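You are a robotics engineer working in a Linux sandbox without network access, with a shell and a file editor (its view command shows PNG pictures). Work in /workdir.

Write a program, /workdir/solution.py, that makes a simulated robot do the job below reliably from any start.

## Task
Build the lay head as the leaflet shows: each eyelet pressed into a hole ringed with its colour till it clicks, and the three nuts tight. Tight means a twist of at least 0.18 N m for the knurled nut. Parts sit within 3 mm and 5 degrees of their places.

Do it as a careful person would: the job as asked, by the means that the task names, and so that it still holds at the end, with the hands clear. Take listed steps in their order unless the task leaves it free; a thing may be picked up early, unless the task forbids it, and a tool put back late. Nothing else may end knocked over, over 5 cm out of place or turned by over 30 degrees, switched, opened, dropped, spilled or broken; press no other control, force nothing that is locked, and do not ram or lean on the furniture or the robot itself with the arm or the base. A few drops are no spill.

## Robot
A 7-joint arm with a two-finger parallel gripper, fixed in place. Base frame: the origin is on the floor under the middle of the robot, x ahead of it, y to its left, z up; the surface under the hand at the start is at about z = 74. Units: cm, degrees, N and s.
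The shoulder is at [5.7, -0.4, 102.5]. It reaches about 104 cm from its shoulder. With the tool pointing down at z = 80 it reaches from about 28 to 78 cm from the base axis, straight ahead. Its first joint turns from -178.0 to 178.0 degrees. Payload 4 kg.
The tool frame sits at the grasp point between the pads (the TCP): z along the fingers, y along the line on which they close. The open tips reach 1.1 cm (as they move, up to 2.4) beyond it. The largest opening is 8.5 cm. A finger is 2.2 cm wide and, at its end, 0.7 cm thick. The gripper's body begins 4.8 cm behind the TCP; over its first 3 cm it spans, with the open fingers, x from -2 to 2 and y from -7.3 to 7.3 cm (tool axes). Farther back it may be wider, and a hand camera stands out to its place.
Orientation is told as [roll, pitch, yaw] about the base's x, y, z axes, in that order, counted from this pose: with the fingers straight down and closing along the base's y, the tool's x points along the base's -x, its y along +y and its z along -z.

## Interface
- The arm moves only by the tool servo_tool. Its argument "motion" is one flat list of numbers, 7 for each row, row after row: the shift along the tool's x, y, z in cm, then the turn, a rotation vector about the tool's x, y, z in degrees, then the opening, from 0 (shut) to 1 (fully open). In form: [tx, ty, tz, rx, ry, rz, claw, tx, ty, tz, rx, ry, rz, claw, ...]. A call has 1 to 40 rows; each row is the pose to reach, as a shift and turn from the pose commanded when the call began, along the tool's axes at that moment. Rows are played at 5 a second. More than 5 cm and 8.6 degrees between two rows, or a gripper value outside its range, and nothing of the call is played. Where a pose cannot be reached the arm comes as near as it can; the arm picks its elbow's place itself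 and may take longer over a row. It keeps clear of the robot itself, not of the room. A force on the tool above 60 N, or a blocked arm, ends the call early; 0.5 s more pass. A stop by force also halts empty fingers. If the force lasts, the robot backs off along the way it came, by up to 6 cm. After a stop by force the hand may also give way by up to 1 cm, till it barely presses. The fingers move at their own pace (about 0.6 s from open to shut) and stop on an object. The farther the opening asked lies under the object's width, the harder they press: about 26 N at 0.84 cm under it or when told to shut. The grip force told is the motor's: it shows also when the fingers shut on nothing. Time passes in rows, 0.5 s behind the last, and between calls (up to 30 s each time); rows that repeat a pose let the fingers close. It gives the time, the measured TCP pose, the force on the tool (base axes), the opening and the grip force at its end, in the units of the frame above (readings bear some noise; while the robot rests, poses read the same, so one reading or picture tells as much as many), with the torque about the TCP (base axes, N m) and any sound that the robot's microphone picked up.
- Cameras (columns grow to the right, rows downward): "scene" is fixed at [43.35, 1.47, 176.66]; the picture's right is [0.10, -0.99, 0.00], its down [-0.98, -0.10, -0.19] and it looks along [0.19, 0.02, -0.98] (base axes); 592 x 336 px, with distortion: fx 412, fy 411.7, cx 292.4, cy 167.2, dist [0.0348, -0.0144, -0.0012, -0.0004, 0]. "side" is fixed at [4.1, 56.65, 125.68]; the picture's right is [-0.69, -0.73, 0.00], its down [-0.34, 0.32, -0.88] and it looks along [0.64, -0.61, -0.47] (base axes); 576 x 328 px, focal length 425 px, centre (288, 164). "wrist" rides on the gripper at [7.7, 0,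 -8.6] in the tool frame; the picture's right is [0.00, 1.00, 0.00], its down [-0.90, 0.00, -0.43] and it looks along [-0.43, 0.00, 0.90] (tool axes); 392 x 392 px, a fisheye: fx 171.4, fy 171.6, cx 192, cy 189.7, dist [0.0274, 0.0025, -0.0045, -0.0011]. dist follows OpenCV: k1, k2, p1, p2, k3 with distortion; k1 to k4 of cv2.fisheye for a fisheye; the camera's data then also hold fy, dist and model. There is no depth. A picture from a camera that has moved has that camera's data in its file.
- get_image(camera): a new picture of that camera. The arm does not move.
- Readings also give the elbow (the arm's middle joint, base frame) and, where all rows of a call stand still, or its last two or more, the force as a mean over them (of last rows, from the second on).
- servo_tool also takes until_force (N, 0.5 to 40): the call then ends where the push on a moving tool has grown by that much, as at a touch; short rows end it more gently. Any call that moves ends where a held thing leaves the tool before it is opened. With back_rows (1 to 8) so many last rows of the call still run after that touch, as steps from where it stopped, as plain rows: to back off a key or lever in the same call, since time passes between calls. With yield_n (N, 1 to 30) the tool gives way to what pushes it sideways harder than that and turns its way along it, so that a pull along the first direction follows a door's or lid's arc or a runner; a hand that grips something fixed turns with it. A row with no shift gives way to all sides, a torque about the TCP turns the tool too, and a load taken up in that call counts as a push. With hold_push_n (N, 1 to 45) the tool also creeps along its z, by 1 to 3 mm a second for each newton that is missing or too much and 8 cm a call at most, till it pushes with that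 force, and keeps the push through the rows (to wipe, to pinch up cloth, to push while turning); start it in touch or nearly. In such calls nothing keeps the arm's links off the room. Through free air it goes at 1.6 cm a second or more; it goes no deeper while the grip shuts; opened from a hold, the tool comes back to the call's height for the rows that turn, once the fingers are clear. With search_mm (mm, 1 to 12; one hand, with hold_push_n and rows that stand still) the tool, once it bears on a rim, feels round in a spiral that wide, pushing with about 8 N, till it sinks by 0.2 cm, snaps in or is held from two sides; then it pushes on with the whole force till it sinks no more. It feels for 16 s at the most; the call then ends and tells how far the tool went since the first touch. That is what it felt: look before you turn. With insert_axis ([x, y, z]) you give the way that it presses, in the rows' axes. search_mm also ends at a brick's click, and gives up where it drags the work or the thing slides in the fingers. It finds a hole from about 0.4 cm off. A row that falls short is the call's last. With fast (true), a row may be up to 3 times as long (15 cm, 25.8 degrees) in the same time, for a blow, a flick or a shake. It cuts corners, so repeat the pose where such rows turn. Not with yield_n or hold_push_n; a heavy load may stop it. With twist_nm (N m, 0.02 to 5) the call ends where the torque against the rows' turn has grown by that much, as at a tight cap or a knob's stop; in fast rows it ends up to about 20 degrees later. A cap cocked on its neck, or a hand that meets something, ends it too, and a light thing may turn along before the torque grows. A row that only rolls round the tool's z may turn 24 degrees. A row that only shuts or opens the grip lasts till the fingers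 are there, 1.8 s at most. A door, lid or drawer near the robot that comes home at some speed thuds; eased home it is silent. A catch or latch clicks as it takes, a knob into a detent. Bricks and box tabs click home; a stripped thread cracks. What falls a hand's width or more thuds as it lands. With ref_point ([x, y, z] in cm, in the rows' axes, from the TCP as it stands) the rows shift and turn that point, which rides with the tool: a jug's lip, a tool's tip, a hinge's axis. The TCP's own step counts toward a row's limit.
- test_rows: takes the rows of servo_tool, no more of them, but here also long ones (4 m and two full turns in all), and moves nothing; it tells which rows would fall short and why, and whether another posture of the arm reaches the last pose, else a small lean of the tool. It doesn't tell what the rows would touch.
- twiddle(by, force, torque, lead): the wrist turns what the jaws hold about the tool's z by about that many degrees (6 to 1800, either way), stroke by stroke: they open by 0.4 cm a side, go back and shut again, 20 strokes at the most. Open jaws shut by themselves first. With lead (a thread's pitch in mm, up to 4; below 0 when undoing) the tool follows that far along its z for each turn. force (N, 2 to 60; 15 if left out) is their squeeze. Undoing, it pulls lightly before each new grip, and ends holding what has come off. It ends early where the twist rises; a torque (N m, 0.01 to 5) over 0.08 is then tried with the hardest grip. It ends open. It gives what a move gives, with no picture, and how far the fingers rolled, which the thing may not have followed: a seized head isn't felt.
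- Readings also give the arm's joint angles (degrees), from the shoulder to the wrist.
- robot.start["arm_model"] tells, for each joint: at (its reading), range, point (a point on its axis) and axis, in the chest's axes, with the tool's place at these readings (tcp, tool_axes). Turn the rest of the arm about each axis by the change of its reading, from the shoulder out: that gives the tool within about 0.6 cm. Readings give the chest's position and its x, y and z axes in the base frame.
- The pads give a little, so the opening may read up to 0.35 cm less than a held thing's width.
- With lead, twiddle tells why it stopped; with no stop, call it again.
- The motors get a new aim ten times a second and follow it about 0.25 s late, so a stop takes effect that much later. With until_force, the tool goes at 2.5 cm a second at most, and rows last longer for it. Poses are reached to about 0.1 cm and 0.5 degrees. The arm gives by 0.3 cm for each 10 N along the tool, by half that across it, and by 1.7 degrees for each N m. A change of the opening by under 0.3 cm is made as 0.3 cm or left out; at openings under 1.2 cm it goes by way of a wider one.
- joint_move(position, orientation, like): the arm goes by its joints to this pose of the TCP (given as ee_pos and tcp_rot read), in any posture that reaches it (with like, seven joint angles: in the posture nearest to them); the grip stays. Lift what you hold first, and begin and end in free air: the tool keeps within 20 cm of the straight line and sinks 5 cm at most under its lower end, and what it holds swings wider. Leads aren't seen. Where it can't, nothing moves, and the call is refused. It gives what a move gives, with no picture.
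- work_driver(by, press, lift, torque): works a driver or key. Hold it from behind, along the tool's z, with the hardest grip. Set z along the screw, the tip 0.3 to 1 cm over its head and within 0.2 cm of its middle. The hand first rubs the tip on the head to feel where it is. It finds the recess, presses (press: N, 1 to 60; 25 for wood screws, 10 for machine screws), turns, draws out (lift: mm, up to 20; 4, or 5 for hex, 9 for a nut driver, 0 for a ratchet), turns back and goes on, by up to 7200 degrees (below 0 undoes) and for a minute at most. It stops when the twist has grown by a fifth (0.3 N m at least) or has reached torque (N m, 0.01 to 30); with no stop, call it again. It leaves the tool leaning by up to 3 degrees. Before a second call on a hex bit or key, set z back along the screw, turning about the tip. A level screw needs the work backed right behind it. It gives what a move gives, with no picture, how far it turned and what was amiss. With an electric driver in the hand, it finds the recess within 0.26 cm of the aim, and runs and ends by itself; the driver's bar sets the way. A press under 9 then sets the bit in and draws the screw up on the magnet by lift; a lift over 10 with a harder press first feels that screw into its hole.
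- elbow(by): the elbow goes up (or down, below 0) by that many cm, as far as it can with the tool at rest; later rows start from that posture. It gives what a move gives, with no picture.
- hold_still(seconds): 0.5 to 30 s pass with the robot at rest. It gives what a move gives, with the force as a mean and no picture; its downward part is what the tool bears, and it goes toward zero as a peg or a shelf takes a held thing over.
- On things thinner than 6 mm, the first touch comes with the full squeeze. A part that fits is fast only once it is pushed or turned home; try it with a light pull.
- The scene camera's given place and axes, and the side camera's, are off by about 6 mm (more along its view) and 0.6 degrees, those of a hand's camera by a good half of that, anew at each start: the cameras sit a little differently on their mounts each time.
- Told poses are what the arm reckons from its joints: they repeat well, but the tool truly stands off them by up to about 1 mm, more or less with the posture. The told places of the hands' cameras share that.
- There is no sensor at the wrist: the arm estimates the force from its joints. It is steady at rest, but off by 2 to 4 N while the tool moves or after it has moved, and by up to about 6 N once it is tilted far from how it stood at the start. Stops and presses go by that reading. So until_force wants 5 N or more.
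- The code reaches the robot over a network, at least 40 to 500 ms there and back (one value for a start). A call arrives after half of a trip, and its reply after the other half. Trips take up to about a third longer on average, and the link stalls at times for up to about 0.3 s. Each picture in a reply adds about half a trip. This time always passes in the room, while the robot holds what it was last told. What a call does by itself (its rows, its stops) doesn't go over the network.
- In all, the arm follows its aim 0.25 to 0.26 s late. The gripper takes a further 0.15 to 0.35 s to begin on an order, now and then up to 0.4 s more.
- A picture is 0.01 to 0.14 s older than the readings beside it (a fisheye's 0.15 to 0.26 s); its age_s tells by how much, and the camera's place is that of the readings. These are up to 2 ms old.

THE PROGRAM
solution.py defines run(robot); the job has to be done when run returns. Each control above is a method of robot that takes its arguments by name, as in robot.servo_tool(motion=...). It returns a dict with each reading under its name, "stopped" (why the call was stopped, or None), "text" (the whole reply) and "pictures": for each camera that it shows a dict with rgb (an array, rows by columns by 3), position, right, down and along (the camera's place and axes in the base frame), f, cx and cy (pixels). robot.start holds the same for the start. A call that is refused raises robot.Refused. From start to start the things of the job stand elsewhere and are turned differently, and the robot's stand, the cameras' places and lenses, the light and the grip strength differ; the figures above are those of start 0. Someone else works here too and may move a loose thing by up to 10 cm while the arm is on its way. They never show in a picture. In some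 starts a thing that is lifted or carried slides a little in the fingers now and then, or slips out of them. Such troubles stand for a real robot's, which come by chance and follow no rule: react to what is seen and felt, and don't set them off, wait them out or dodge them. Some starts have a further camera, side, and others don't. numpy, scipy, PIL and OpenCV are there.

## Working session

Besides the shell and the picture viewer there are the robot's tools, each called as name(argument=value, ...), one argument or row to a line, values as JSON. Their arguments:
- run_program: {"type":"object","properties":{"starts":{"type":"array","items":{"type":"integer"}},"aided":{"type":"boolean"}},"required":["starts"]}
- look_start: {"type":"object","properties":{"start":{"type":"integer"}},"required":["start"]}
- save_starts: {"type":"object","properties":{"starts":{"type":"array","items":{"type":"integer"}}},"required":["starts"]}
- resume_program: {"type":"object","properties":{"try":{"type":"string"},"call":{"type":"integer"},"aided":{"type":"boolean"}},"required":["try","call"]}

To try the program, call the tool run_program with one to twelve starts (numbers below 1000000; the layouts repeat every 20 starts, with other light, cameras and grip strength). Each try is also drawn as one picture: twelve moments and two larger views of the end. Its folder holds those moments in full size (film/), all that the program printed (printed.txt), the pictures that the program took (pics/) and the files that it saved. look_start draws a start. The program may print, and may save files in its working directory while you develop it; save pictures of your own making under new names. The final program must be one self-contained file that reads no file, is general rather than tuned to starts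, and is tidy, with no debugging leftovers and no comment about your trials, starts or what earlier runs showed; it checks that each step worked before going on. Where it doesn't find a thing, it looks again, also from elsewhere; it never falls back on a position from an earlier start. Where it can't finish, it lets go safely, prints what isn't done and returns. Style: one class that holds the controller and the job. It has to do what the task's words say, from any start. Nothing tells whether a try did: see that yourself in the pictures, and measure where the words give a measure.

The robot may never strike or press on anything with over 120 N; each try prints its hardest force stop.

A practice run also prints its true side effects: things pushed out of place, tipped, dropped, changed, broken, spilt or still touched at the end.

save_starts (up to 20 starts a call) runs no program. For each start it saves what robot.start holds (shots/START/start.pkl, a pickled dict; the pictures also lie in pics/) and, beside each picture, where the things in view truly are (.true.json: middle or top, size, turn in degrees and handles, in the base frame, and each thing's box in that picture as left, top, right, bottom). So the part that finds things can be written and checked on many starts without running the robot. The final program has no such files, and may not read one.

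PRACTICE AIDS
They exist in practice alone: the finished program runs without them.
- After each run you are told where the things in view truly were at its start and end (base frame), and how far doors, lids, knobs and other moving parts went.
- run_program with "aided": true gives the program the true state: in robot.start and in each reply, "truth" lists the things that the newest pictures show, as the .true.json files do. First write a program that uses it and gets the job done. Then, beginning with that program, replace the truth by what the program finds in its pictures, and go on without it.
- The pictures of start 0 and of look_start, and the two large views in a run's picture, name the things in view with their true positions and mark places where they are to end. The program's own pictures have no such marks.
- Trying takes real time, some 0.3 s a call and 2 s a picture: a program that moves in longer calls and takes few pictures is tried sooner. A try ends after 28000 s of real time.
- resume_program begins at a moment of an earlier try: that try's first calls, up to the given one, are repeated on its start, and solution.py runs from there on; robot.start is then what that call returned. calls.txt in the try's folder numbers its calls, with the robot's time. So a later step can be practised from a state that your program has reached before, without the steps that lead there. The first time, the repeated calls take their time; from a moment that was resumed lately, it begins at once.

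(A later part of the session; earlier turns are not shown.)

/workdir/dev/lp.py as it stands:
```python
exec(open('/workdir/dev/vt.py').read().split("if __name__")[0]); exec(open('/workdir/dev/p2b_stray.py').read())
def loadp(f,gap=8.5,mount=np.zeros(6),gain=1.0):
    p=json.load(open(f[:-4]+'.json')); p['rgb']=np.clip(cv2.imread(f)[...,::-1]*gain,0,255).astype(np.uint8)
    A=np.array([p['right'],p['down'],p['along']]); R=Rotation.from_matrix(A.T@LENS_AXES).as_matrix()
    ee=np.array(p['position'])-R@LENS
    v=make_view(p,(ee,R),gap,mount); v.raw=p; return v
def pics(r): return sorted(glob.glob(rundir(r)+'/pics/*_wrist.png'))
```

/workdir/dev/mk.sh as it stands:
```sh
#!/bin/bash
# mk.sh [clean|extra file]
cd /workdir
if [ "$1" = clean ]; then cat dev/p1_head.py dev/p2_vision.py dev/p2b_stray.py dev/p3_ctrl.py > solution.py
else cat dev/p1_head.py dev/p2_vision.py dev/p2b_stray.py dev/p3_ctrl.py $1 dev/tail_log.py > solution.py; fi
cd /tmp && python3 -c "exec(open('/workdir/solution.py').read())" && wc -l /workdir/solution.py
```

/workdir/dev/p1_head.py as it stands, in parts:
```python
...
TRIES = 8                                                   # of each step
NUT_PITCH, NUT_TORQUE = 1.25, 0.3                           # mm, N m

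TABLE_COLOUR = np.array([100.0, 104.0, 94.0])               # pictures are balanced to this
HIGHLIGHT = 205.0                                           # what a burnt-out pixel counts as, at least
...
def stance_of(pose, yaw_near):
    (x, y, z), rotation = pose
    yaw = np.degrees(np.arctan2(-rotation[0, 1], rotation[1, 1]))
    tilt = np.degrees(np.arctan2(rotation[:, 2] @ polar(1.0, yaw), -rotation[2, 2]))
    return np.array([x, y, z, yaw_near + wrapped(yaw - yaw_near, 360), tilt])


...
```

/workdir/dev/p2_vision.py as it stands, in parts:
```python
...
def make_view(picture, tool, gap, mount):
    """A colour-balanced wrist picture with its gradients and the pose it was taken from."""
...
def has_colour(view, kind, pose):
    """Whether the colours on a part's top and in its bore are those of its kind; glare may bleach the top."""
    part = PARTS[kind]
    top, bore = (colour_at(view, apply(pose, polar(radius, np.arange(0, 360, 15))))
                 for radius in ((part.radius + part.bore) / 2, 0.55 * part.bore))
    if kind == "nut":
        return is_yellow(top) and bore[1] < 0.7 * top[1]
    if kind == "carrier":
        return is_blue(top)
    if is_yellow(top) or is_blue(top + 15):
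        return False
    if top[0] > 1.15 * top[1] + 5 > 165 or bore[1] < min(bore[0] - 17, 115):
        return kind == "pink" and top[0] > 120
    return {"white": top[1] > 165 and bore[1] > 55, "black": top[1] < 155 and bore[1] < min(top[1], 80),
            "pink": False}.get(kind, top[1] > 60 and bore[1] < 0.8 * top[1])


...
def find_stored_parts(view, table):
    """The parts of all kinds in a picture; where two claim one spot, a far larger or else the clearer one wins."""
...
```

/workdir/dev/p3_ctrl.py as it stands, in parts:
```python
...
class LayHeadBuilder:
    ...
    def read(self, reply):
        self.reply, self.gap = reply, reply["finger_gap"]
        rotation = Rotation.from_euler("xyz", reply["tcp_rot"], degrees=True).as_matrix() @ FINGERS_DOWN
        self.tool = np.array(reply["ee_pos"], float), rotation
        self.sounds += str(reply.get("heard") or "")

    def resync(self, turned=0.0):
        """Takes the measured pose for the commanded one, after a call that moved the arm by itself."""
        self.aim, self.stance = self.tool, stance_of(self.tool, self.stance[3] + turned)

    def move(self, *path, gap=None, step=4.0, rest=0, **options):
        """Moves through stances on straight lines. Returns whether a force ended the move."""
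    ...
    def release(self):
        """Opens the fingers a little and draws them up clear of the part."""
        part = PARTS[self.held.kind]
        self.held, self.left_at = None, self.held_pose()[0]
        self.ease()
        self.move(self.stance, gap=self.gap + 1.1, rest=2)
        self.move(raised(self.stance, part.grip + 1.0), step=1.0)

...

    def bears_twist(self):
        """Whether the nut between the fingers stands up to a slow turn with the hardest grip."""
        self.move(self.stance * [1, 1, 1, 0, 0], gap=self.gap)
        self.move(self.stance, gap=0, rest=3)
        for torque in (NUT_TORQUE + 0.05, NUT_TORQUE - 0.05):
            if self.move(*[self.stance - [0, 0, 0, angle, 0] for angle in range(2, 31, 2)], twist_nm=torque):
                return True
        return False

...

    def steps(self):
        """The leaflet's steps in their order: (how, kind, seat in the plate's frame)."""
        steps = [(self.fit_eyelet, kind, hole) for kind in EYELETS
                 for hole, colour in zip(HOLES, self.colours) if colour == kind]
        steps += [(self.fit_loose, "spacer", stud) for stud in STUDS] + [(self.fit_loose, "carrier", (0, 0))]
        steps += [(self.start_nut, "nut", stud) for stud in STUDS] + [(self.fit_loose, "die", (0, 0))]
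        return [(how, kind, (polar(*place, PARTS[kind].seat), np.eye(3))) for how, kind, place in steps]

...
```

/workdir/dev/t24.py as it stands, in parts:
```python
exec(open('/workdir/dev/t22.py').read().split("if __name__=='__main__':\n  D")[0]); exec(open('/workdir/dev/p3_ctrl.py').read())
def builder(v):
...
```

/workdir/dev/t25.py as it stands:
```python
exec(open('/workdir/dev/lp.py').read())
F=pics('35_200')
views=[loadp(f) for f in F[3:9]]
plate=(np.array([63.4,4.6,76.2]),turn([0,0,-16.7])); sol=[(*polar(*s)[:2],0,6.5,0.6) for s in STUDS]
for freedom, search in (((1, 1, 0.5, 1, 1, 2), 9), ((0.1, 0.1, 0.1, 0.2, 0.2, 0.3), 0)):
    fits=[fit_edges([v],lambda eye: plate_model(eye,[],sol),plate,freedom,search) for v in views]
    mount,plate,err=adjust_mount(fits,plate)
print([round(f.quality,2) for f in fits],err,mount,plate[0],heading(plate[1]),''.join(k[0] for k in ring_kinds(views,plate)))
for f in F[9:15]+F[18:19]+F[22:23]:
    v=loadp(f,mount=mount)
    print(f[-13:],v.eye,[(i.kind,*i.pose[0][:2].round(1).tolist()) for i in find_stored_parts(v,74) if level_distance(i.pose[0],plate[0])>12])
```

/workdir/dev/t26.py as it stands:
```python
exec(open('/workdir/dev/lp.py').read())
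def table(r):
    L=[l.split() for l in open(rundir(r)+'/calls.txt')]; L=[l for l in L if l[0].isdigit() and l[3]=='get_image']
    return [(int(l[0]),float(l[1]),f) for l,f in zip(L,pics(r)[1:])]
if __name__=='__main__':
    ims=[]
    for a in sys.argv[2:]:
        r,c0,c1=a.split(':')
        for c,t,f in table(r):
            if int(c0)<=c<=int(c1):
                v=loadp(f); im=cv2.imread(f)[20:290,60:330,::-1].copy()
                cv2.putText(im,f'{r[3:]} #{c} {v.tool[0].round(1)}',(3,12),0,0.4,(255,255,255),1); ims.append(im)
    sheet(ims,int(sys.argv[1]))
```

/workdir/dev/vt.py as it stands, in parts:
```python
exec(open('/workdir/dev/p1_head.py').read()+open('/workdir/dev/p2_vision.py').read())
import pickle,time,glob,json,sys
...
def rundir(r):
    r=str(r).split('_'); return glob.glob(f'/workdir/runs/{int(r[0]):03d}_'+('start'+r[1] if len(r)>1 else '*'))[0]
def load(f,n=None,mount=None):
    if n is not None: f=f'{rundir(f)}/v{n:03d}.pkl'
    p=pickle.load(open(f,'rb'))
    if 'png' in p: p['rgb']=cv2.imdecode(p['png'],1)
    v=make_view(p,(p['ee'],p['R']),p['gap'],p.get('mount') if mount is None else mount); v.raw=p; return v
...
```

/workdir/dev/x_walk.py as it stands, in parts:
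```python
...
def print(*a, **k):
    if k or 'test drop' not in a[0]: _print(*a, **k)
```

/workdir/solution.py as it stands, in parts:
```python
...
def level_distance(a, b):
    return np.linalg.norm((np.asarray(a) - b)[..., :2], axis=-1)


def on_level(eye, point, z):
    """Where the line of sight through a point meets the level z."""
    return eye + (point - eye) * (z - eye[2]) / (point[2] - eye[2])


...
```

View /tmp/a.png

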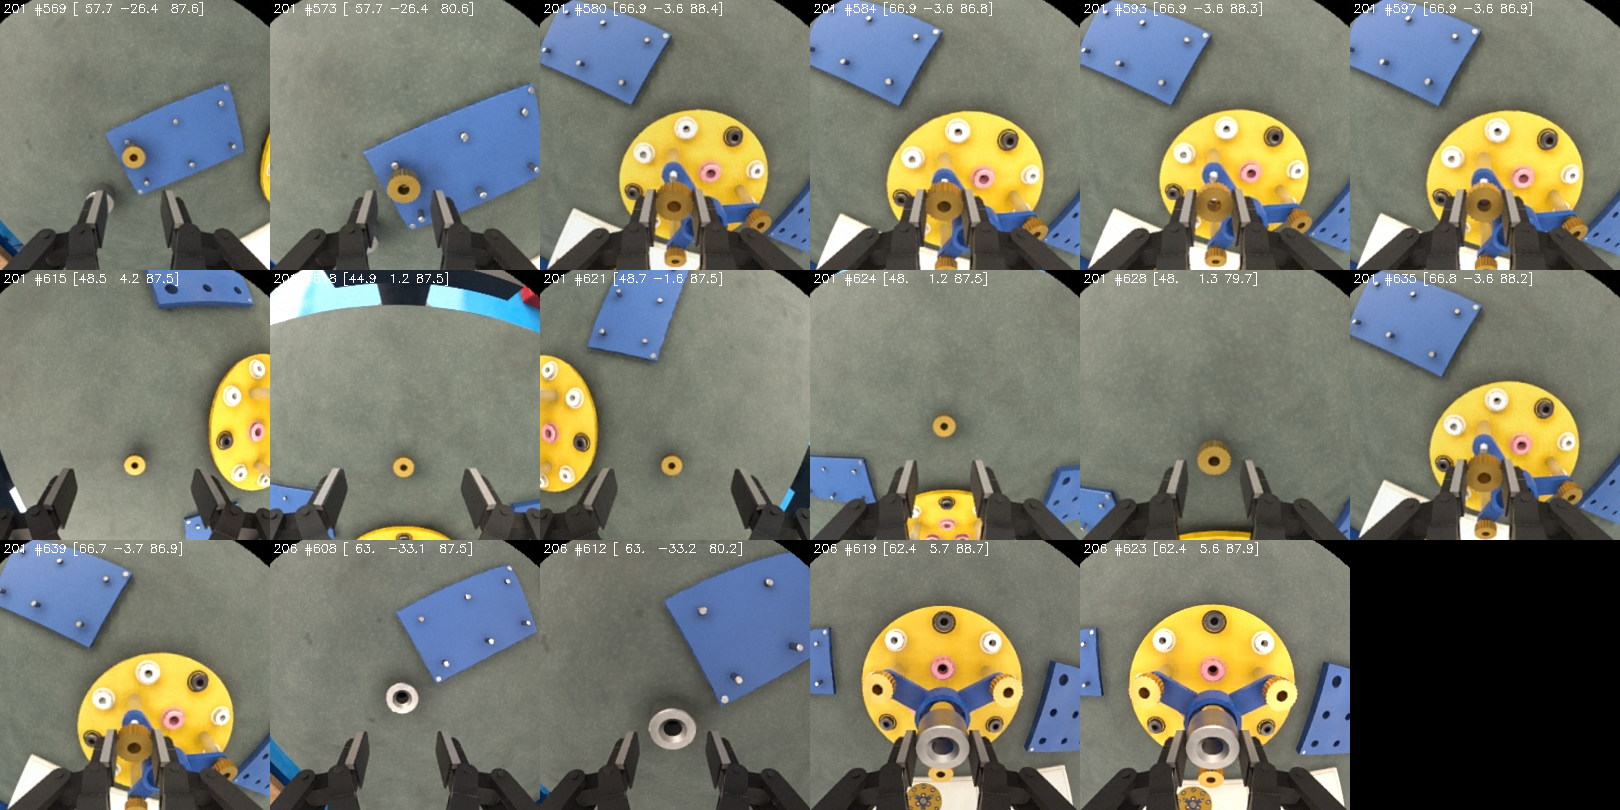

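```bash
cd /workdir; grep -n "#5[345][0-9] \|#50[3-8] \|#57[89] \|#58[0-3] " runs/028_start106/short.log | cut -c1-300 | sed 's/the twist at the wrist rose to the torque asked for/ROSE/' | sed -n 1,36p; for d in runs/028*/ ; do echo $d $(grep -c "twidd" $d/short.log) $(grep -c "< bears_twist False" $d/short.log); done; for d in runs/029*/ runs/035*/; do echo -n "$(basename $d):$(grep -c twiddle $d/calls.txt) "; done
```

```text
1034:   #503 twidd 925.8 [68.77  5.93 85.23] [0.1, 0.2, 9.4] e  F [-0.14, 0.81, 0.91] Mz 0.0 g 4.09 0.1 q [ -14   63  -53   56 -133  -79  -20] {'by': 1800, 'force': 15, 'torque': 0.3, 'lead': 1.25} ROSE {'fingers rolled': 245.0, 'strokes': 4}
1036:    #504 servo 926.8 [68.86  5.96 85.31] [0.1, 0.2, -0.2] e [0.09 0.03 0.08] F [-1.0, 0.9, 1.0] Mz -0.1 g 4.09 0.1 q [ -13   63  -52   56 -135  -78  -29]   
1037:    #505 servo 928.5 [68.83  5.93 85.26] [0.1, 0.2, -0.1] e [0.06 0.   0.03] F [-0.82, 1.03, 1.38] Mz -0.13 g 2.72 25.4 q [ -13   63  -52   56 -135  -78  -29]   
1038:    #506 servo 932.5 [68.78  5.93 85.26] [0.1, 0.3, -21.9] e [0.01 0.   0.03] F [-1.0, 0.4, 1.2] Mz -0.12 g 2.65 26.1 q [ -12   62  -48   56 -138  -77  -49] {'twist_nm': 0.35} stopped in row 12: the torque grew by the amount asked; the commanded pose is now the measured one 
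1042:    #507 servo 933.6 [68.78  5.93 85.26] [0.1, 0.2, -21.9] e [0. 0. 0.] F [-0.29, 0.87, 1.26] Mz -0.08 g 3.76 0.1 q [ -12   62  -48   56 -138  -77  -49]   
1043:    #508 servo 934.8 [68.74  5.91 87.39] [0.1, 0.2, -21.8] e [-0.04 -0.02  0.03] F [0.0, 1.3, -0.8] Mz -0.13 g 3.76 0.1 q [ -12   60  -48   55 -139  -79  -48]   
1087:   #530 servo 965.5 [58.89 10.91 86.04] [0.0, -0.4, -89.8] e [-0.07 -0.15  0.27] F [-2.5, -0.7, 7.5] Mz -0.01 g 2.68 25.7 q [  -5   45  -31   81 -155  -61 -120]   
1088:   #531 servo 966.7 [58.89 10.91 86.04] [-0.1, -0.4, -89.9] e [-0.07 -0.15 -0.38] F [1.08, -0.5, -4.84] Mz -0.03 g 2.68 25.6 q [  -5   45  -31   81 -155  -61 -120]   
1090:    #532 servo 967.5 [58.89 10.91 86.04] [-0.1, -0.4, -89.9] e [-0.07 -0.15  0.  ] F [-0.9, -1.3, 1.3] Mz -0.02 g 2.68 25.3 q [  -5   45  -31   81 -155  -61 -120]   
1092:   #533 twidd 1027.0 [58.85 10.92 85.82] [-0.6, 0.2, -140.5] e  F [-0.9, 1.67, 0.79] Mz -0.05 g 4.09 0.1 q [   4   42  -13   82 -170  -57 -160] {'by': 1800, 'force': 15, 'torque': 0.3, 'lead': 1.25}  {'fingers rolled': 770.0, 'strokes': 5}
1093:   #534 twidd 1086.5 [58.93 11.01 85.57] [0.0, 0.4, -140.9] e  F [-1.26, 1.49, 1.13] Mz -0.05 g 4.09 0.2 q [   5   42  -12   82 -170  -56 -160] {'by': 1800, 'force': 15, 'torque': 0.3, 'lead': 1.25}  {'fingers rolled': 720.0, 'strokes': 5}
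1094:   #535 twidd 1149.9 [58.85 10.96 85.32] [0.3, -0.2, 7.1] e  F [-0.46, 2.33, 1.34] Mz 0.02 g 4.09 0.0 q [ -12   50  -44   82 -144  -63  -31] {'by': 1800, 'force': 15, 'torque': 0.3, 'lead': 1.25}  {'fingers rolled': 505.0, 'strokes': 6}
1095:   #536 twidd 1163.8 [58.85 10.99 85.3 ] [0.1, -0.2, -30.4] e  F [-0.76, 2.35, 0.27] Mz -0.11 g 4.0 0.1 q [  -7   47  -35   82 -151  -60  -64] {'by': 1800, 'force': 15, 'torque': 0.3, 'lead': 1.25} ROSE {'fingers rolled': 36.0, 'strokes': 2}
1097:    #537 servo 1165.4 [58.87 10.92 85.29] [0.0, -0.1, 0.5] e [ 0.02 -0.07 -0.01] F [-1.1, 2.3, 1.7] Mz -0.06 g 4.0 0.1 q [ -11   49  -42   82 -145  -63  -37]   
1098:    #538 servo 1167.1 [58.85 10.98 85.29] [0.0, -0.1, 0.5] e [ 0.   -0.01 -0.01] F [-1.93, 1.88, 1.68] Mz 0.08 g 2.68 26.0 q [ -11   49  -42   82 -145  -63  -37]   
1099:    #539 servo 1171.9 [58.86 10.99 85.27] [0.1, 0.1, -29.0] e [ 0.01  0.   -0.03] F [-0.1, 1.4, 1.1] Mz 0.14 g 2.65 26.1 q [  -8   47  -36   82 -151  -60  -63] {'twist_nm': 0.35}  
1100:    #540 servo 1175.9 [58.85 11.03 85.28] [0.0, 0.2, -59.2] e [ 0.    0.04 -0.02] F [-1.4, 1.4, 0.1] Mz 0.28 g 2.65 26.1 q [  -4   45  -28   82 -157  -59  -88] {'twist_nm': 0.25}  
1102:   #541 twidd 1232.6 [58.84 10.97 85.27] [0.0, -0.1, 29.3] e  F [-0.27, 2.29, 0.45] Mz -0.11 g 4.09 0.1 q [ -14   52  -51   82 -138  -66  -13] {'by': 1800, 'force': 15, 'torque': 0.3, 'lead': 1.25} ROSE {'fingers rolled': 262.0, 'strokes': 7}
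1104:    #542 servo 1234.2 [58.88 10.97 85.32] [-0.1, 0.0, -0.2] e [0.04 0.   0.05] F [-0.7, 2.9, 1.5] Mz -0.07 g 4.09 0.0 q [ -11   50  -44   81 -144  -64  -39]   
1105:    #543 servo 1236.1 [58.89 10.99 85.32] [-0.1, 0.0, -0.1] e [0.05 0.02 0.05] F [-0.87, 3.25, 1.29] Mz 0.0 g 2.65 25.8 q [ -11   50  -44   81 -144  -64  -39]   
1106:    #544 servo 1240.1 [58.86 11.01 85.26] [0.1, 0.0, -29.6] e [ 0.02  0.04 -0.01] F [-1.2, 0.7, 1.0] Mz 0.27 g 2.65 25.7 q [  -8   48  -37   82 -150  -61  -64] {'twist_nm': 0.35}  
1107:    #545 servo 1243.7 [58.89 11.   85.25] [0.2, 0.1, -59.4] e [ 0.05  0.03 -0.02] F [0.5, 4.7, 1.7] Mz 0.24 g 2.65 25.7 q [  -5   46  -30   82 -156  -59  -89] {'twist_nm': 0.25}  
1109:   #546 twidd 1323.8 [58.91 10.99 84.96] [0.1, 0.5, -2.1] e  F [-1.3, 2.61, 0.59] Mz 0.01 g 4.03 0.0 q [ -12   51  -45   81 -143  -64  -41] {'by': 1800, 'force': 15, 'torque': 0.3, 'lead': 1.25} ROSE {'fingers rolled': 463.0, 'strokes': 9}
1111:    #547 servo 1324.6 [58.92 10.98 84.95] [0.0, 0.0, 0.1] e [ 0.01 -0.01 -0.01] F [-0.7, 2.8, 1.5] Mz -0.01 g 4.03 0.1 q [ -12   51  -46   82 -142  -64  -40]   
1112:    #548 servo 1326.3 [58.9  10.99 84.94] [0.0, 0.0, 0.1] e [-0.01  0.   -0.02] F [-0.2, 1.92, 1.95] Mz -0.03 g 2.59 25.9 q [ -12   51  -46   82 -142  -64  -40]   
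1113:    #549 servo 1328.2 [58.88 10.99 84.93] [0.0, 0.1, -5.4] e [-0.03  0.   -0.03] F [-0.4, 2.5, 1.7] Mz -0.21 g 2.68 26.0 q [ -12   50  -44   82 -143  -63  -44] {'twist_nm': 0.35} stopped in row 5: the torque grew by the amount asked; the commanded pose is now the measured one 
1117:    #550 servo 1330.0 [58.88 10.99 84.93] [0.0, 0.1, -5.4] e [0. 0. 0.] F [-0.66, 2.35, 1.61] Mz -0.17 g 3.76 0.1 q [ -12   50  -44   82 -143  -63  -44]   
1118:    #551 servo 1331.1 [58.88 10.95 87.01] [0.0, 0.0, -5.4] e [ 0.   -0.04 -0.02] F [-1.7, 2.4, -0.1] Mz 0.04 g 3.76 0.0 q [ -12   49  -45   80 -144  -66  -43]   
1125:      #552 servo 1334.3 [ 58.   -26.99  87.47] [0.3, 0.0, -24.9] e [ 0.04  0.01 -0.08] F [-0.5, 1.9, 1.9] Mz -0.13 g 4.09 0.1 q [ -47   52  -42   68 -146  -71  -19]   
1127:     #553 hold_ 1335.4 [ 58.01 -26.98  87.49] [0.2, -0.1, -24.9] e  F [-0.33, 1.97, 1.78] Mz -0.13 g 4.09 0.0 q    
1128:     #554 PIC v085
1133:     #555 servo 1337.2 [ 57.98 -27.03  84.17] [0.2, 0.0, -24.9] e [ 0.04 -0.02 -0.07] F [-0.1, 2.8, 2.4] Mz -0.02 g 4.09 0.0 q [ -47   55  -41   71 -145  -67  -20]   
1134:     #556 servo 1339.4 [ 57.99 -27.02  80.51] [0.3, -0.1, -24.9] e [ 0.05 -0.01 -0.03] F [-1.5, 2.0, 2.3] Mz 0.01 g 4.09 0.0 q [ -46   57  -39   72 -143  -63  -21] {'until_force': 10}  
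1135:     #557 hold_ 1340.6 [ 58.   -27.02  80.55] [0.3, -0.1, -24.9] e  F [-1.53, 1.78, 2.4] Mz 0.01 g 4.09 0.1 q    
1136:     #558 PIC v086
1138:    #559 servo 1341.6 [ 58.04 -27.01  79.93] [0.3, -0.1, -24.9] e [ 0.06 -0.01 -0.01] F [-1.5, 1.5, 2.9] Mz -0.01 g 4.09 0.2 q [ -46   58  -39   73 -143  -62  -22]   
runs/028_start100/ 9 0
runs/028_start101/ 9 0
runs/028_start102/ 9 0
runs/028_start103/ 10 1
runs/028_start104/ 9 0
runs/028_start105/ 9 0
runs/028_start106/ 12 2
runs/028_start107/ 10 1
runs/028_start117/ 10 1
runs/028_start118/ 9 0
029_start108:9 029_start109:9 029_start110:9 029_start111:12 029_start112:9 029_start113:9 029_start114:9 029_start115:11 029_start116:12 029_start119:9 035_start200:0 035_start201:9 035_start202:9 035_start203:10 035_start204:9 035_start205:9 035_start206:13 035_start207:11 035_start208:9 035_start209:9 
```

```bash
cd /workdir; for d in runs/028*/ runs/015*/ runs/03[1-4]*/; do [ -f $d/short.log ] && echo -n "$(basename $d):$(grep twist_nm $d/short.log | sed 's/.* g [0-9.]* \([0-9.]*\) q.*/\1/' | head -1) "; done; echo; grep -h -B1 "twist_nm" runs/028*/short.log runs/03[1-4]*/short.log | grep -v "^--" | sed -E "s/.*Mz ([-0-9.]+) g ([0-9.]+) ([0-9.]+) q \[[^]]*\] ?(\{'twist_nm': ([0-9.]+)\})? ?(stopped in row ([0-9]+))?.*/\1 \5 \7/" | awk 'NF==1{printf "\n[%s]",$1; next}{printf " %s(t%s row %s)",$1,$2,$3}' | tr '\n' ';' | cut -c1-3000; echo; cat dev/x_torque.py
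```

```text
028_start100:30.0 028_start101:27.9 028_start102:27.1 028_start103:27.5 028_start104:38.6 028_start105:26.6 028_start106:26.1 028_start107:26.1 028_start117:23.1 028_start118:28.5 015_start11: 015_start13: 015_start17: 015_start18: 015_start21: 015_start23: 015_start24: 015_start25: 015_start26: 015_start27: 015_start28: 015_start9: 031_start22: 031_start28: 031_start31: 031_start35: 032_start28: 032_start31: 032_start35: 033_start22: 033_start29: 033_start33: 033_start36: 034_start48:40.3 034_start51: 034_start53:23.6 034_start56:34.4 
;[-0.12] -0.06(t0.35 row 13);[-0.08] -0.2(t0.35 row 4);[-0.24] -0.09(t0.35 row 8);[0.02] 0.07(t0.35 row 11);[0.0] 0.09(t0.35 row 7);[-0.12] 0.02(t0.35 row 3);[-0.19] -0.06(t0.35 row 3);[-0.36] -0.25(t0.35 row 5);[0.01] -0.02(t0.35 row ) -0.09(t0.25 row 9);[0.0] 0.01(t0.35 row 11);[-0.15] -0.04(t0.35 row 3);[0.16] 0.27(t0.35 row ) 0.13(t0.25 row );[0.19] 0.07(t0.35 row 10);[0.07] -0.11(t0.35 row 3);[0.06] -0.15(t0.35 row 5);[-0.05] -0.18(t0.35 row 4);[-0.13] 0.05(t0.35 row ) -0.06(t0.25 row 9);[-0.29] -0.06(t0.35 row 9);[-0.01] -0.14(t0.35 row 6);[-0.13] -0.12(t0.35 row 12);[0.08] 0.14(t0.35 row ) 0.28(t0.25 row );[0.0] 0.27(t0.35 row ) 0.24(t0.25 row );[-0.03] -0.21(t0.35 row 5);[-0.13] -0.07(t0.35 row ) -0.14(t0.25 row 5);[-0.04] -0.14(t0.35 row 5);[-0.13] 0.27(t0.35 row ) 0.24(t0.25 row );[0.08] -0.06(t0.35 row 13);[0.01] 0.04(t0.35 row 5);[0.0] 0.2(t0.35 row ) -0.01(t0.25 row );[-0.2] -0.18(t0.35 row 3);[-0.18] -0.23(t0.35 row 5);[-0.15] 0.0(t0.35 row ) -0.01(t0.25 row 6);[0.04] -0.02(t0.35 row 10);[-0.05] 0.02(t0.35 row 5);[0.18] 0.19(t0.35 row 12);[-0.09] -0.23(t0.35 row 11);[-0.21] -0.06(t0.35 row 11);[0.0] 0.15(t0.35 row ) 0.13(t0.25 row );[0.02] 0.24(t0.35 row ) 0.14(t0.25 row );[0.02] -0.09(t0.35 row 14);[0.1] 0.11(t0.35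 row ) 0.04(t0.25 row 7);[-0.15] -0.27(t0.35 row 3);[-0.28] -0.37(t0.35 row 4);[-0.02] -0.34(t0.35 row 3)


def run(robot):
    b=LayHeadBuilder(robot); _S['b']=b; b.opening=b.gap
    b.move(b.stance,gap=0,rest=4)
    def sweep(d,n):
        out=[]
        for _ in range(n):
            b.move(b.stance+[0,0,0,d,0]); out.append(f"{b.stance[3]:.0f}:{stance_of(b.tool,b.stance[3])[3]-b.stance[3]:.1f}/{b.reply['moment'][2]}{b.sounds}"); b.sounds=''
        print(*out)
    sweep(3,20); sweep(-3,26); sweep(3,20)
    b.move(b.stance,gap=4,rest=3)
    for t in (0.3,0.3,0.45,0.6,0.9,1.5):
        r=robot.twiddle(by=200,force=15,torque=t,lead=1.25); print(t,r['ee_pos'],r['fingers rolled'],r['strokes'],r['stopped'],r.get('heard'))
```

```bash
cd /workdir; python3 - <<'E'
p='/workdir/dev/p3_ctrl.py'; s=open(p).read()
a=s.index("    def bears_twist(self):"); b=s.index("    def steps(self):")
s=s[:a]+'''    def bears_twist(self, torque):
        """Whether the nut between the fingers stands up to a slow turn with the hardest grip."""
        self.move(self.stance * [1, 1, 1, 0, 0], gap=self.gap)
        self.move(self.stance, gap=0, rest=3)
        return any(self.move(*[self.stance - [0, 0, 0, angle, 0] for angle in range(2, 31, 2)], twist_nm=limit)
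                   for limit in (torque, PROOF_TORQUES[-1]))

    def tighten_nut(self):
        """Runs a nut down, and makes sure with a slow turn that it bears the twist."""
        held, rolled, proofs = self.held, 0, iter(PROOF_TORQUES)
        for _ in range(8):
            self.held, joint = None, self.reply["joint angles"][6]
            self.read(self.robot.twiddle(by=1800, force=15, torque=NUT_TORQUE, lead=NUT_PITCH))
            self.resync(turned=self.reply["joint angles"][6] - joint)
            rolled += self.reply["fingers rolled"]
            if (self.reply["stopped"] or rolled > 2200) and self.bears_twist(next(proofs, PROOF_TORQUES[-1])):
                self.held = held
                self.release()
                if rolled < 1200:
                    raise RuntimeError("the nut jams before it is down")
                return
        raise RuntimeError("the nut does not get tight")

'''+s[b:]
open(p,'w').write(s)
p='/workdir/dev/p1_head.py'; s=open(p).read()
s=s.replace('''# mm, N m
''','''# mm, N m
PROOF_TORQUES = (0.35, 0.29, 0.24)                          # N m, try by try: a weak grip may slip at the first
''')
open(p,'w').write(s)
E
awk '$1>=505 && $1<=545 || $1>=604 && $1<=650 || $1>=900 && $1<=944 {printf "%s:%s:%s ", $1,$2,substr($4,1,5)}' runs/035_start204/calls.txt; python3 dev/t26.py 6 35_204:606:660 35_204:895:935
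```

```text
505:828.6:servo 506:829.8:hold_ 507:830.0:get_i 508:837.2:servo 509:838.4:hold_ 510:838.6:get_i 511:842.6:servo 512:843.8:hold_ 513:844.0:get_i 514:847.9:servo 515:849.1:hold_ 516:849.3:get_i 517:861.3:servo 518:862.5:hold_ 519:862.6:get_i 520:864.7:servo 521:867.1:servo 522:868.2:hold_ 523:868.4:get_i 524:870.2:servo 525:872.0:servo 526:873.5:servo 527:875.4:joint 528:878.7:servo 529:879.9:hold_ 530:880.0:get_i 531:884.0:servo 532:885.2:hold_ 533:885.4:get_i 534:889.4:servo 535:890.5:hold_ 536:890.7:get_i 537:896.5:servo 538:897.7:hold_ 539:897.9:get_i 540:901.9:servo 541:903.1:hold_ 542:903.3:get_i 543:907.2:servo 544:908.4:hold_ 545:908.6:get_i 604:1285.6:twidd 605:1337.1:twidd 606:1338.0:servo 607:1339.8:servo 608:1341.3:servo 609:1342.6:servo 610:1343.9:servo 611:1345.9:servo 612:1347.1:hold_ 613:1347.3:get_i 614:1349.6:servo 615:1350.8:hold_ 616:1351.0:get_i 617:1354.0:servo 618:1355.1:hold_ 619:1355.3:get_i 620:1357.6:servo 621:1358.8:hold_ 622:1359.0:get_i 623:1362.0:servo 624:1363.2:hold_ 625:1363.4:get_i 626:1366.6:servo 627:1367.8:hold_ 628:1368.0:get_i 629:1370.7:servo 630:1371.9:hold_ 631:1372.1:get_i 632:1375.1:servo 633:1376.3:hold_ 634:1376.5:get_i 635:1380.6:servo 636:1381.8:hold_ 637:1381.9:get_i 638:1386.8:servo 639:1388.0:hold_ 640:1388.2:get_i 641:1394.0:servo 642:1395.2:hold_ 643:1395.4:get_i 644:1399.9:servo 645:1401.1:hold_ 646:1401.3:get_i 647:1404.5:servo 648:1405.7:hold_ 649:1405.8:get_i 650:1410.1:servo 900:1884.4:servo 901:1886.2:servo 902:1889.9:servo 903:1893.0:servo 904:1897.9:servo 905:1901.2:servo 906:1902.8:servo 907:1904.1:servo 908:1906.2:servo 909:1908.6:servo 910:1912.3:joint 911:1916.2:servo 912:1917.3:hold_ 913:1917.5:get_i 914:1921.5:servo 915:1922.7:hold_ 916:1922.8:get_i 917:1926.8:servo 918:1928.0:hold_ 919:1928.2:get_i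 920:1938.9:servo 921:1940.1:hold_ 922:1940.2:get_i 923:1941.7:servo 924:1944.0:servo 925:1945.2:hold_ 926:1945.4:get_i 927:1946.4:servo 928:1948.1:servo 929:1949.9:servo 930:1951.6:servo 931:1954.7:servo 932:1955.9:hold_ 933:1956.1:get_i 934:1957.1:servo 935:1958.2:servo 936:1959.4:hold_ 937:1959.6:get_i 938:1960.7:servo 939:1962.5:servo 940:1963.4:servo 941:1964.3:servo 942:1968.8:servo 943:1970.1:servo 944:2029.5:twidd 
```

View /tmp/a.png

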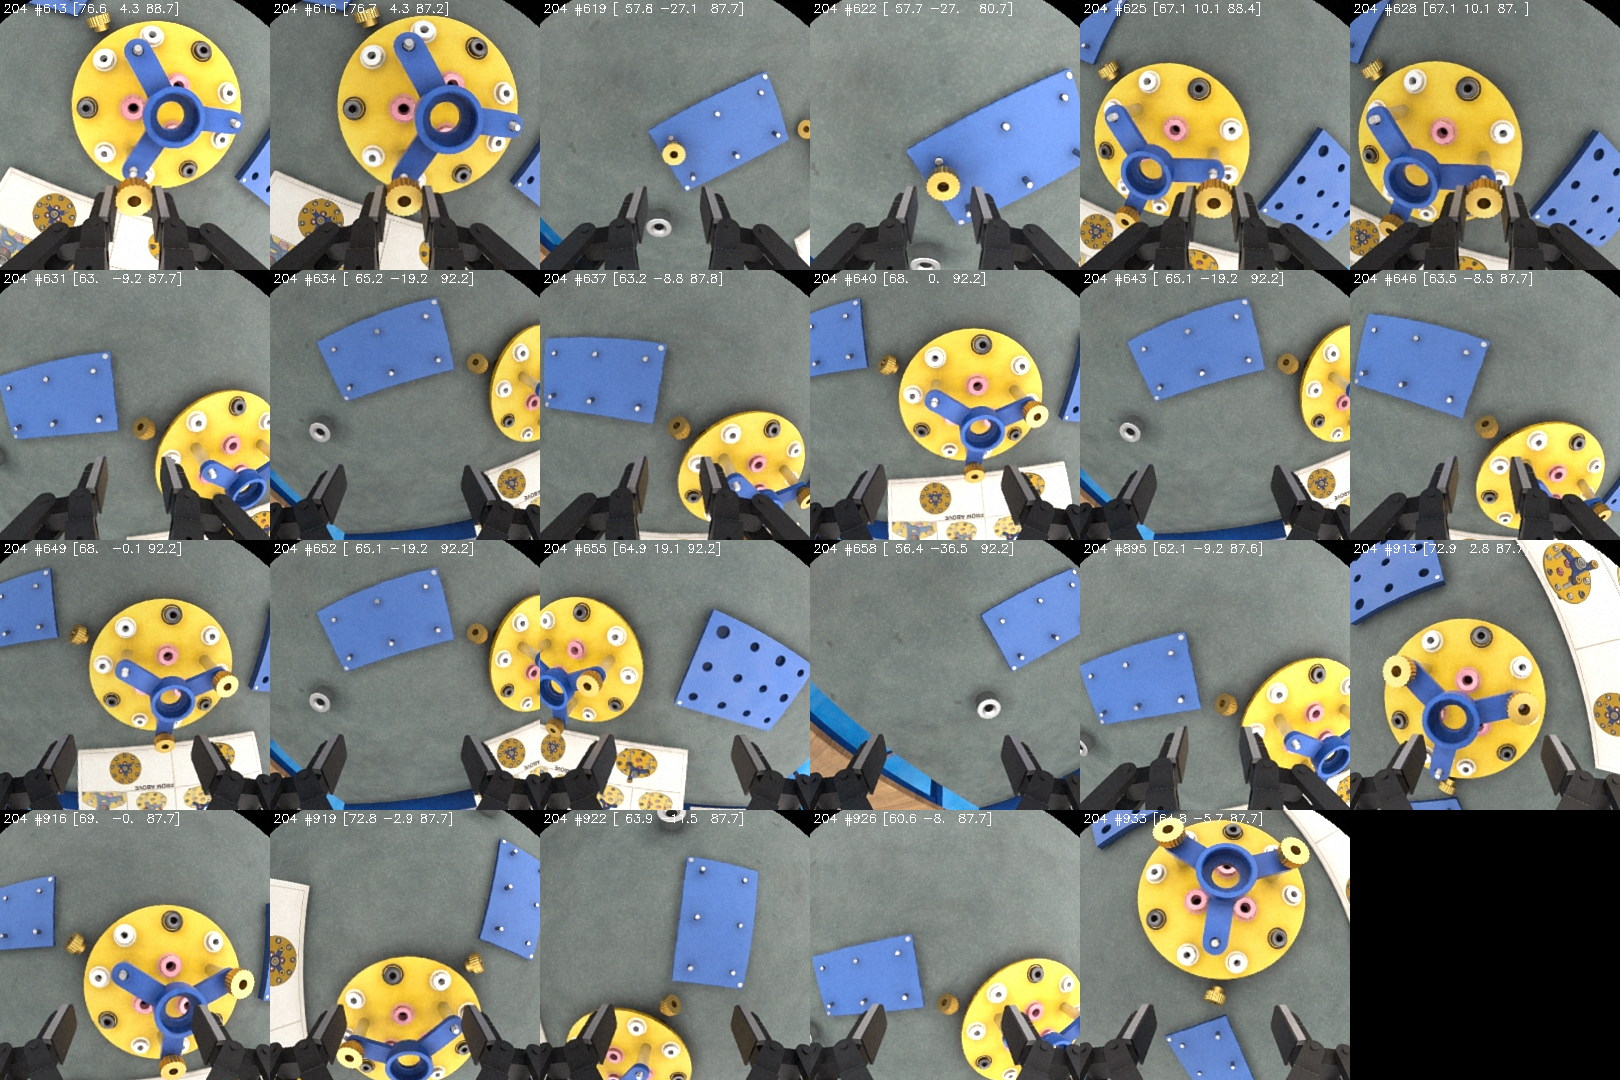

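```bash
cd /workdir; cat > dev/t27.py <<'E'
exec(open('/workdir/dev/lp.py').read())
F=pics('35_204')
print(len(F),sum('get_image' in l for l in open(rundir('35_204')+'/calls.txt')))
for i,f in enumerate(F):
    if 84<=i<=102:
        v=loadp(f); s=stance_of(v.tool,0); print(i,f[-14:],s.round(1))
E
python3 dev/t27.py; sed -n 1,3p runs/035_start204/calls.txt
```

```text
208 207
84 /539_wrist.png [ 58.  -13.1  87.6 -14.8  -0. ]
85 /543_wrist.png [ 58.  -13.1  80.6 -14.8   0. ]
86 /553_wrist.png [  59.5  -10.5   87.7 -119.1  -12.2]
87 /556_wrist.png [ 55.1 -12.4  87.7 -14.4 -12. ]
88 /559_wrist.png [ 58.1 -16.   87.7  90.8 -11.9]
89 /563_wrist.png [ 56.9 -24.   87.6  82.7 -12. ]
90 /566_wrist.png [ 54.5 -20.   87.7 -22.  -12. ]
91 /569_wrist.png [  59.2  -18.7   87.7 -127.3  -12.2]
92 /572_wrist.png [ 57.3 -21.   87.7 -20.   -0.2]
93 /576_wrist.png [ 57.3 -21.   80.6 -20.   -0. ]
94 /583_wrist.png [ 56.9 -24.2  87.7  82.7 -12. ]
95 /587_wrist.png [ 54.6 -19.9  87.7 -22.2 -12.2]
96 /590_wrist.png [  59.1  -18.7   87.6 -127.3  -12. ]
97 /593_wrist.png [  62.7  -13.5   87.6 -121.   -11.9]
98 /596_wrist.png [ 58.3 -15.2  87.7 -16.3 -12.2]
99 /599_wrist.png [ 61.1 -19.1  87.7  88.6 -11.9]
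100 /602_wrist.png [ 61.2 -16.1  87.7 -15.    0. ]
101 /606_wrist.png [ 61.2 -16.   80.7 -15.    0. ]
102 /614_wrist.png [76.6  4.3 88.7 30.   0.1]
1 14.0 s joint_move
2 16.1 s servo_tool
3 17.2 s hold_still
```

```bash
cd /workdir; sed -i 's/if top\[0\] > 1.15 \* top\[1\] + 5 > 165 or/if top[0] > 1.15 * top[1] + 5 or/' dev/p2_vision.py; python3 dev/t22.py | cut -c1-200 | grep -v "ok 1.00"; python3 dev/t25.py | cut -c1-330
cat > dev/t28.py <<'E'
import importlib.util,sys,pickle,glob,cv2,numpy as np
def mod(p):
    s=importlib.util.spec_from_file_location('m',p); m=importlib.util.module_from_spec(s); s.loader.exec_module(m); return m
A,B=mod('/workdir/dev/solution_v035.py'),mod('/workdir/solution.py')
n=0;d=0
for r in sys.argv[1:]:
    for f in sorted(glob.glob(f'/workdir/runs/{r}/v*.pkl'))[8:]:
        p=pickle.load(open(f,'rb'))
        if p['held'] or p['ee'][2]<84: continue
        p['rgb']=cv2.imdecode(p['png'],1); out=[]
        for M in (A,B):
            v=M.make_view(p,(p['ee'],p['R']),p['gap'],p['mount'])
            out.append([(i.kind,i.pose[0]) for i in M.find_stored_parts(v,p['table']) if M.level_distance(M.on_level(v.eye,i.pose[0],76.2),p['plate'][0])>11])
        n+=len(out[0])
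        for name,x,y in (('lost',*out),('new',*out[::-1])):
            for k,q in x:
                if not any(k==k2 and np.linalg.norm(q-q2)<0.1 for k2,q2 in y): print(f[-22:],name,k,q.round(1))
print(n)
E
dev/mk.sh clean; (python3 dev/t28.py 028_start107 028_start118 > /tmp/o1.txt 2>&1 & python3 dev/t28.py 028_start106 028_start102 > /tmp/o2.txt 2>&1; wait); cat /tmp/o1.txt /tmp/o2.txt
```

```text
28_100 105.0; 28_101 109.0; 28_102 129.0; 28_103 104.0; 28_104 126.0; 28_105 120.0; 28_106 134.0; 28_107 136.0; 28_117 106.0; 28_118 102.0; 
('black', 215) 30 ok 0.73 top [ 79.  98. 114. 196. 206.] bore [ 6.  6. 12. 17. 22.] R/B [0.99 1.07 1.83] boreR-G [-3.  0.  3.]
('carrier', 215) 10 ok 0.80 top [106. 108. 113. 201. 205.] bore [45. 46. 51. 54. 55.] R/B [0.33 0.38 0.41] boreR-G [-14. -11.  -6.]
('die', 190) 10 ok 0.90 top [151. 200. 205. 205. 205.] bore [32. 34. 43. 51. 52.] R/B [1.   1.   1.36] boreR-G [-0.  2.  3.]
('nut', 215) 31 ok 0.87 top [205. 205. 205. 205. 205.] bore [ 14.  16.  19.  33. 113.] R/B [1.   2.11 3.25] boreR-G [ 9. 15. 31.]
('white', 190) 60 ok 0.90 top [205. 205. 205. 205. 205.] bore [ 71.  85.  99. 122. 205.] R/B [1. 1. 1.] boreR-G [-0.  7. 51.]
('white', 215) 60 ok 0.92 top [205. 205. 205. 205. 205.] bore [ 70.  84.  99. 185. 205.] R/B [1. 1. 1.] boreR-G [-17.   7.  73.]
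[np.float64(0.92), np.float64(0.83), np.float64(0.84), np.float64(0.78), np.float64(0.82), np.float64(0.89)] 0.09538845926581924 [-0.26  0.07 -0.64 -0.32 -0.22 -0.3 ] [63.36  4.47 76.2 ] -16.6859034714459 pppwbwwbwwbw
039_wrist.png [ 48.85 -31.11  99.55] [('spacer', 62.0, -26.6), ('spacer', 62.0, -20.1), ('spacer', 62.0, -13.6), ('carrier', 73.1, -20.1), ('die', 59.4, -32.6)]
043_wrist.png [ 56.29 -16.38  99.53] [('spacer', 62.0, -13.6), ('spacer', 62.0, -20.1), ('spacer', 62.0, -26.6), ('carrier', 73.1, -20.2), ('nut', 57.6, -20.7), ('nut', 55.5, -15.4), ('nut', 57.1, -25.1), ('die', 59.5, -32.6)]
046_wrist.png [58.77  0.05 99.5 ] [('pink', 58.5, 23.9), ('white', 64.1, 23.9), ('black', 69.7, 23.9), ('spacer', 62.0, -13.6), ('spacer', 62.0, -20.0), ('carrier', 73.0, -20.2), ('nut', 55.5, -15.4), ('nut', 57.6, -20.7)]
050_wrist.png [56.12 16.29 99.51] [('pink', 58.5, 23.9), ('pink', 58.5, 34.6), ('pink', 64.1, 40.0), ('white', 58.5, 29.2), ('white', 64.1, 23.8), ('white', 58.5, 40.0), ('white', 64.1, 34.6), ('white', 69.7, 29.2), ('black', 64.1, 29.2), ('black', 69.7, 23.8), ('black', 69.7, 40.0)]
054_wrist.png [48.57 30.95 99.52] [('pink', 58.5, 23.9), ('pink', 58.5, 34.7), ('pink', 64.1, 40.0), ('white', 58.5, 29.3), ('white', 58.5, 40.1), ('white', 69.7, 29.3), ('black', 64.1, 29.3), ('black', 69.7, 23.9), ('black', 69.7, 40.0)]
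057_wrist.png [51.67 20.69 96.79] [('pink', 58.5, 23.9), ('pink', 58.5, 34.6), ('white', 58.5, 29.3), ('white', 64.1, 23.8), ('white', 58.5, 40.0), ('white', 69.7, 29.2), ('black', 64.1, 29.2)]
089_wrist.png [52.3  30.26 96.68] [('pink', 58.5, 34.7), ('pink', 64.1, 40.0), ('white', 58.5, 29.3), ('white', 58.5, 40.0), ('white', 64.1, 23.9), ('white', 64.1, 34.6), ('black', 64.1, 29.3), ('black', 69.6, 23.9), ('black', 69.7, 40.0)]
126_wrist.png [57.89 35.74 96.75] [('pink', 64.1, 40.1), ('white', 64.1, 34.7), ('white', 58.5, 40.1), ('white', 58.5, 29.3), ('white', 69.7, 34.7), ('white', 64.1, 23.9), ('black', 64.1, 29.3), ('black', 69.6, 23.9), ('black', 69.6, 40.0)]
1568 /workdir/solution.py
294
/028_start106/v008.pkl new nut [ 58. -27.  77.]
/028_start106/v008.pkl new nut [ 57.1 -21.3  77. ]
/028_start102/v087.pkl lost pink [92.4  0.9 76.4]
310
```

```bash
cd /workdir; sed -i 's/bore\[1\] < min(bore\[0\] - 17, 115)/bore[1] < min(bore[0] - 17, 100)/' dev/p2_vision.py; python3 dev/t22.py | cut -c1-200 | grep -v "ok 1.00"; dev/mk.sh clean; (python3 dev/t28.py 028_start107 028_start100 > /tmp/o1.txt 2>&1 & python3 dev/t28.py 028_start106 028_start104 > /tmp/o2.txt 2>&1; wait); cat /tmp/o1.txt /tmp/o2.txt; cat dev/t13.py
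```

```text
28_100 105.0; 28_101 109.0; 28_102 129.0; 28_103 104.0; 28_104 126.0; 28_105 120.0; 28_106 134.0; 28_107 136.0; 28_117 106.0; 28_118 102.0; 
('black', 215) 30 ok 0.73 top [ 79.  98. 114. 196. 206.] bore [ 6.  6. 12. 17. 22.] R/B [0.99 1.07 1.83] boreR-G [-3.  0.  3.]
('carrier', 215) 10 ok 0.80 top [106. 108. 113. 201. 205.] bore [45. 46. 51. 54. 55.] R/B [0.33 0.38 0.41] boreR-G [-14. -11.  -6.]
('die', 190) 10 ok 0.90 top [151. 200. 205. 205. 205.] bore [32. 34. 43. 51. 52.] R/B [1.   1.   1.36] boreR-G [-0.  2.  3.]
('nut', 215) 31 ok 0.87 top [205. 205. 205. 205. 205.] bore [ 14.  16.  19.  33. 113.] R/B [1.   2.11 3.25] boreR-G [ 9. 15. 31.]
('white', 215) 60 ok 0.97 top [205. 205. 205. 205. 205.] bore [ 70.  84.  99. 185. 205.] R/B [1. 1. 1.] boreR-G [-17.   7.  73.]
1568 /workdir/solution.py
327
/028_start106/v008.pkl new nut [ 58. -27.  77.]
/028_start106/v008.pkl new nut [ 57.1 -21.3  77. ]
272
exec(open('/workdir/dev/t9.py').read().split("if __name__=='__main__':\n  ims=[]\n  for a")[0])
from multiprocessing import Pool
import pickle,os
def triples(r):
    last=0; kind=None; seat=None
    for l in open(rundir(r)+'/short.log'):
        s=l.strip(); m=re.search(r'PIC v(\d+)',s)
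        if m: last=int(m[1])
        if s.startswith('> locate'):
            kind=s.split()[2]; m=re.search(r'P\(\[(.*?)\]',s); seat=np.array(m[1].split(),float) if m else np.array([0,0,50.])
        if s.startswith('> look_round'): p=np.array(re.search(r'\[(.*?)\]',s)[1].split(),float)
        if s.startswith('< look_round'): yield r,last-2,kind,p,seat
def one(c):
    r,n,kind,p,seat=c; views=[load(r,n+k) for k in range(3)]; b=builder(views[0].raw); known=b.known_things(); T=truths(views)
    S=[t for t in T if t[0]==kind and level_distance(t[1],drawn_in(p,72))<17 and not any(level_distance(t[1],k[0])<0.7 and abs(k[1]-PARTS[kind].radius)<0.1 for k in known)]
    t0=time.time(); fs=find_strays(views,kind,p,b.plate[0],known,compose(b.plate,(seat,np.eye(3)))); dt=time.time()-t0
    tag=f'{r}:{n}:{kind}'
    if not fs:
        return f'MISS {tag} '+' '.join(f"{','.join(map(str,t[1]))} tilt {t[2]} off {level_distance(t[1],p):.0f}" for t in S) if S else f'none {tag} {dt:.0f}s'
    f=fs[0]; c=apply(f.pose,-UP*PARTS[kind].height/2); L=lean(f.pose[1])
    t=min([t for t in T if t[0]==kind],key=lambda t:np.linalg.norm(t[1]-c),default=None)
    more=' +'+','.join(f'{g.quality:.2f}' for g in fs[1:] if level_distance(g.pose[0],f.pose[0])>4) if len(fs)>1 else ''
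    if t is None or np.linalg.norm(t[1]-c)>2.2: return f'?    {tag} {",".join(map(str,c.round(1)))} q {f.quality:.2f} lean {L:.0f} {dt:.0f}s{more}'
    e=min(abs(L-t[2]),abs(180-L-t[2]) if kind in STEEL else 999); ok=e<12 and (np.linalg.norm(t[1]-c)<0.45 or kind=='carrier')
    return f'{"ok  " if ok else "BAD "} {tag} {",".join(map(str,t[1]))} q {f.quality:.2f} lean {L:.0f}/{t[2]} d {(c-t[1]).round(1)} off {level_distance(t[1],p):.0f} {dt:.0f}s{more}'
if __name__=='__main__':
    cs=[]
    for a in sys.argv[1].split(','):
        r,*ns=a.split(':'); cs+=[c for c in triples(r) if not ns or any(int(x.split('-')[0])<=c[1]<=int(x.split('-')[-1]) for x in ns)]
    if len(sys.argv)>2: cs=[c for c in cs if c[2] in sys.argv[2]]
    with Pool(os.cpu_count()) as P: print('\n'.join(filter(None,P.map(one,cs,1))))
```

```bash
cd /workdir; time timeout 500 python3 dev/t13.py 31_31,33_29 2>&1 | cut -c1-130
```

```text
real	8m20.037s
user	0m0.511s
sys	0m0.086s
```

```bash
cd /workdir; pkill -f t13.py; for d in runs/028*/ runs/031*/ runs/033*/; do echo -n "$(basename $d):$(grep -c '< look_round' $d/short.log) "; done; echo; time OMP_NUM_THREADS=1 OPENBLAS_NUM_THREADS=1 timeout 280 python3 dev/t13.py 28_100,28_102,28_105,28_107,28_117,31_31:0-45 2>&1 | cut -c1-130; pkill -f t13.py
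```

```text
028_start100:6 028_start101:0 028_start102:3 028_start103:1 028_start104:0 028_start105:5 028_start106:0 028_start107:1 028_start117:1 028_start118:2 031_start22:0 031_start28:0 031_start31:0 031_start35:0 033_start22:10 033_start29:26 033_start33:12 033_start36:10 
?    28_100:75:carrier 70.3,-7.5,76.5 q 0.80 lean 19 42s
?    28_100:78:carrier 70.3,-7.5,76.5 q 0.82 lean 19 102s
?    28_100:81:carrier 41.6,2.9,75.2 q 0.93 lean 0 48s
?    28_100:90:nut 55.7,-15.4,75.9 q 0.82 lean 0 11s
?    28_100:107:die 58.6,-35.8,75.8 q 0.65 lean 89 17s
?    28_100:110:die 42.2,2.6,75.4 q 0.86 lean 0 6s
?    28_102:71:spacer 62.0,-26.5,77.3 q 0.81 lean 0 9s
?    28_102:76:spacer 62.3,-23.7,77.3 q 0.77 lean 0 8s
?    28_102:85:carrier 82.5,-19.7,75.1 q 0.90 lean 0 33s
none 28_105:87:nut 32s
?    28_105:95:nut 56.7,-34.2,75.1 q 0.85 lean 179 10s
?    28_105:98:nut 56.7,-34.1,75.0 q 0.86 lean 180 8s
?    28_105:101:nut 38.6,4.5,75.3 q 0.75 lean 60 11s
?    28_105:104:nut 39.6,2.5,75.1 q 0.89 lean 0 11s
?    28_107:75:carrier 78.3,-21.2,75.2 q 0.92 lean 0 37s
?    28_117:75:carrier 78.2,-22.0,75.0 q 0.92 lean 0 28s
real	3m31.389s
user	4m44.779s
sys	0m7.008s
```

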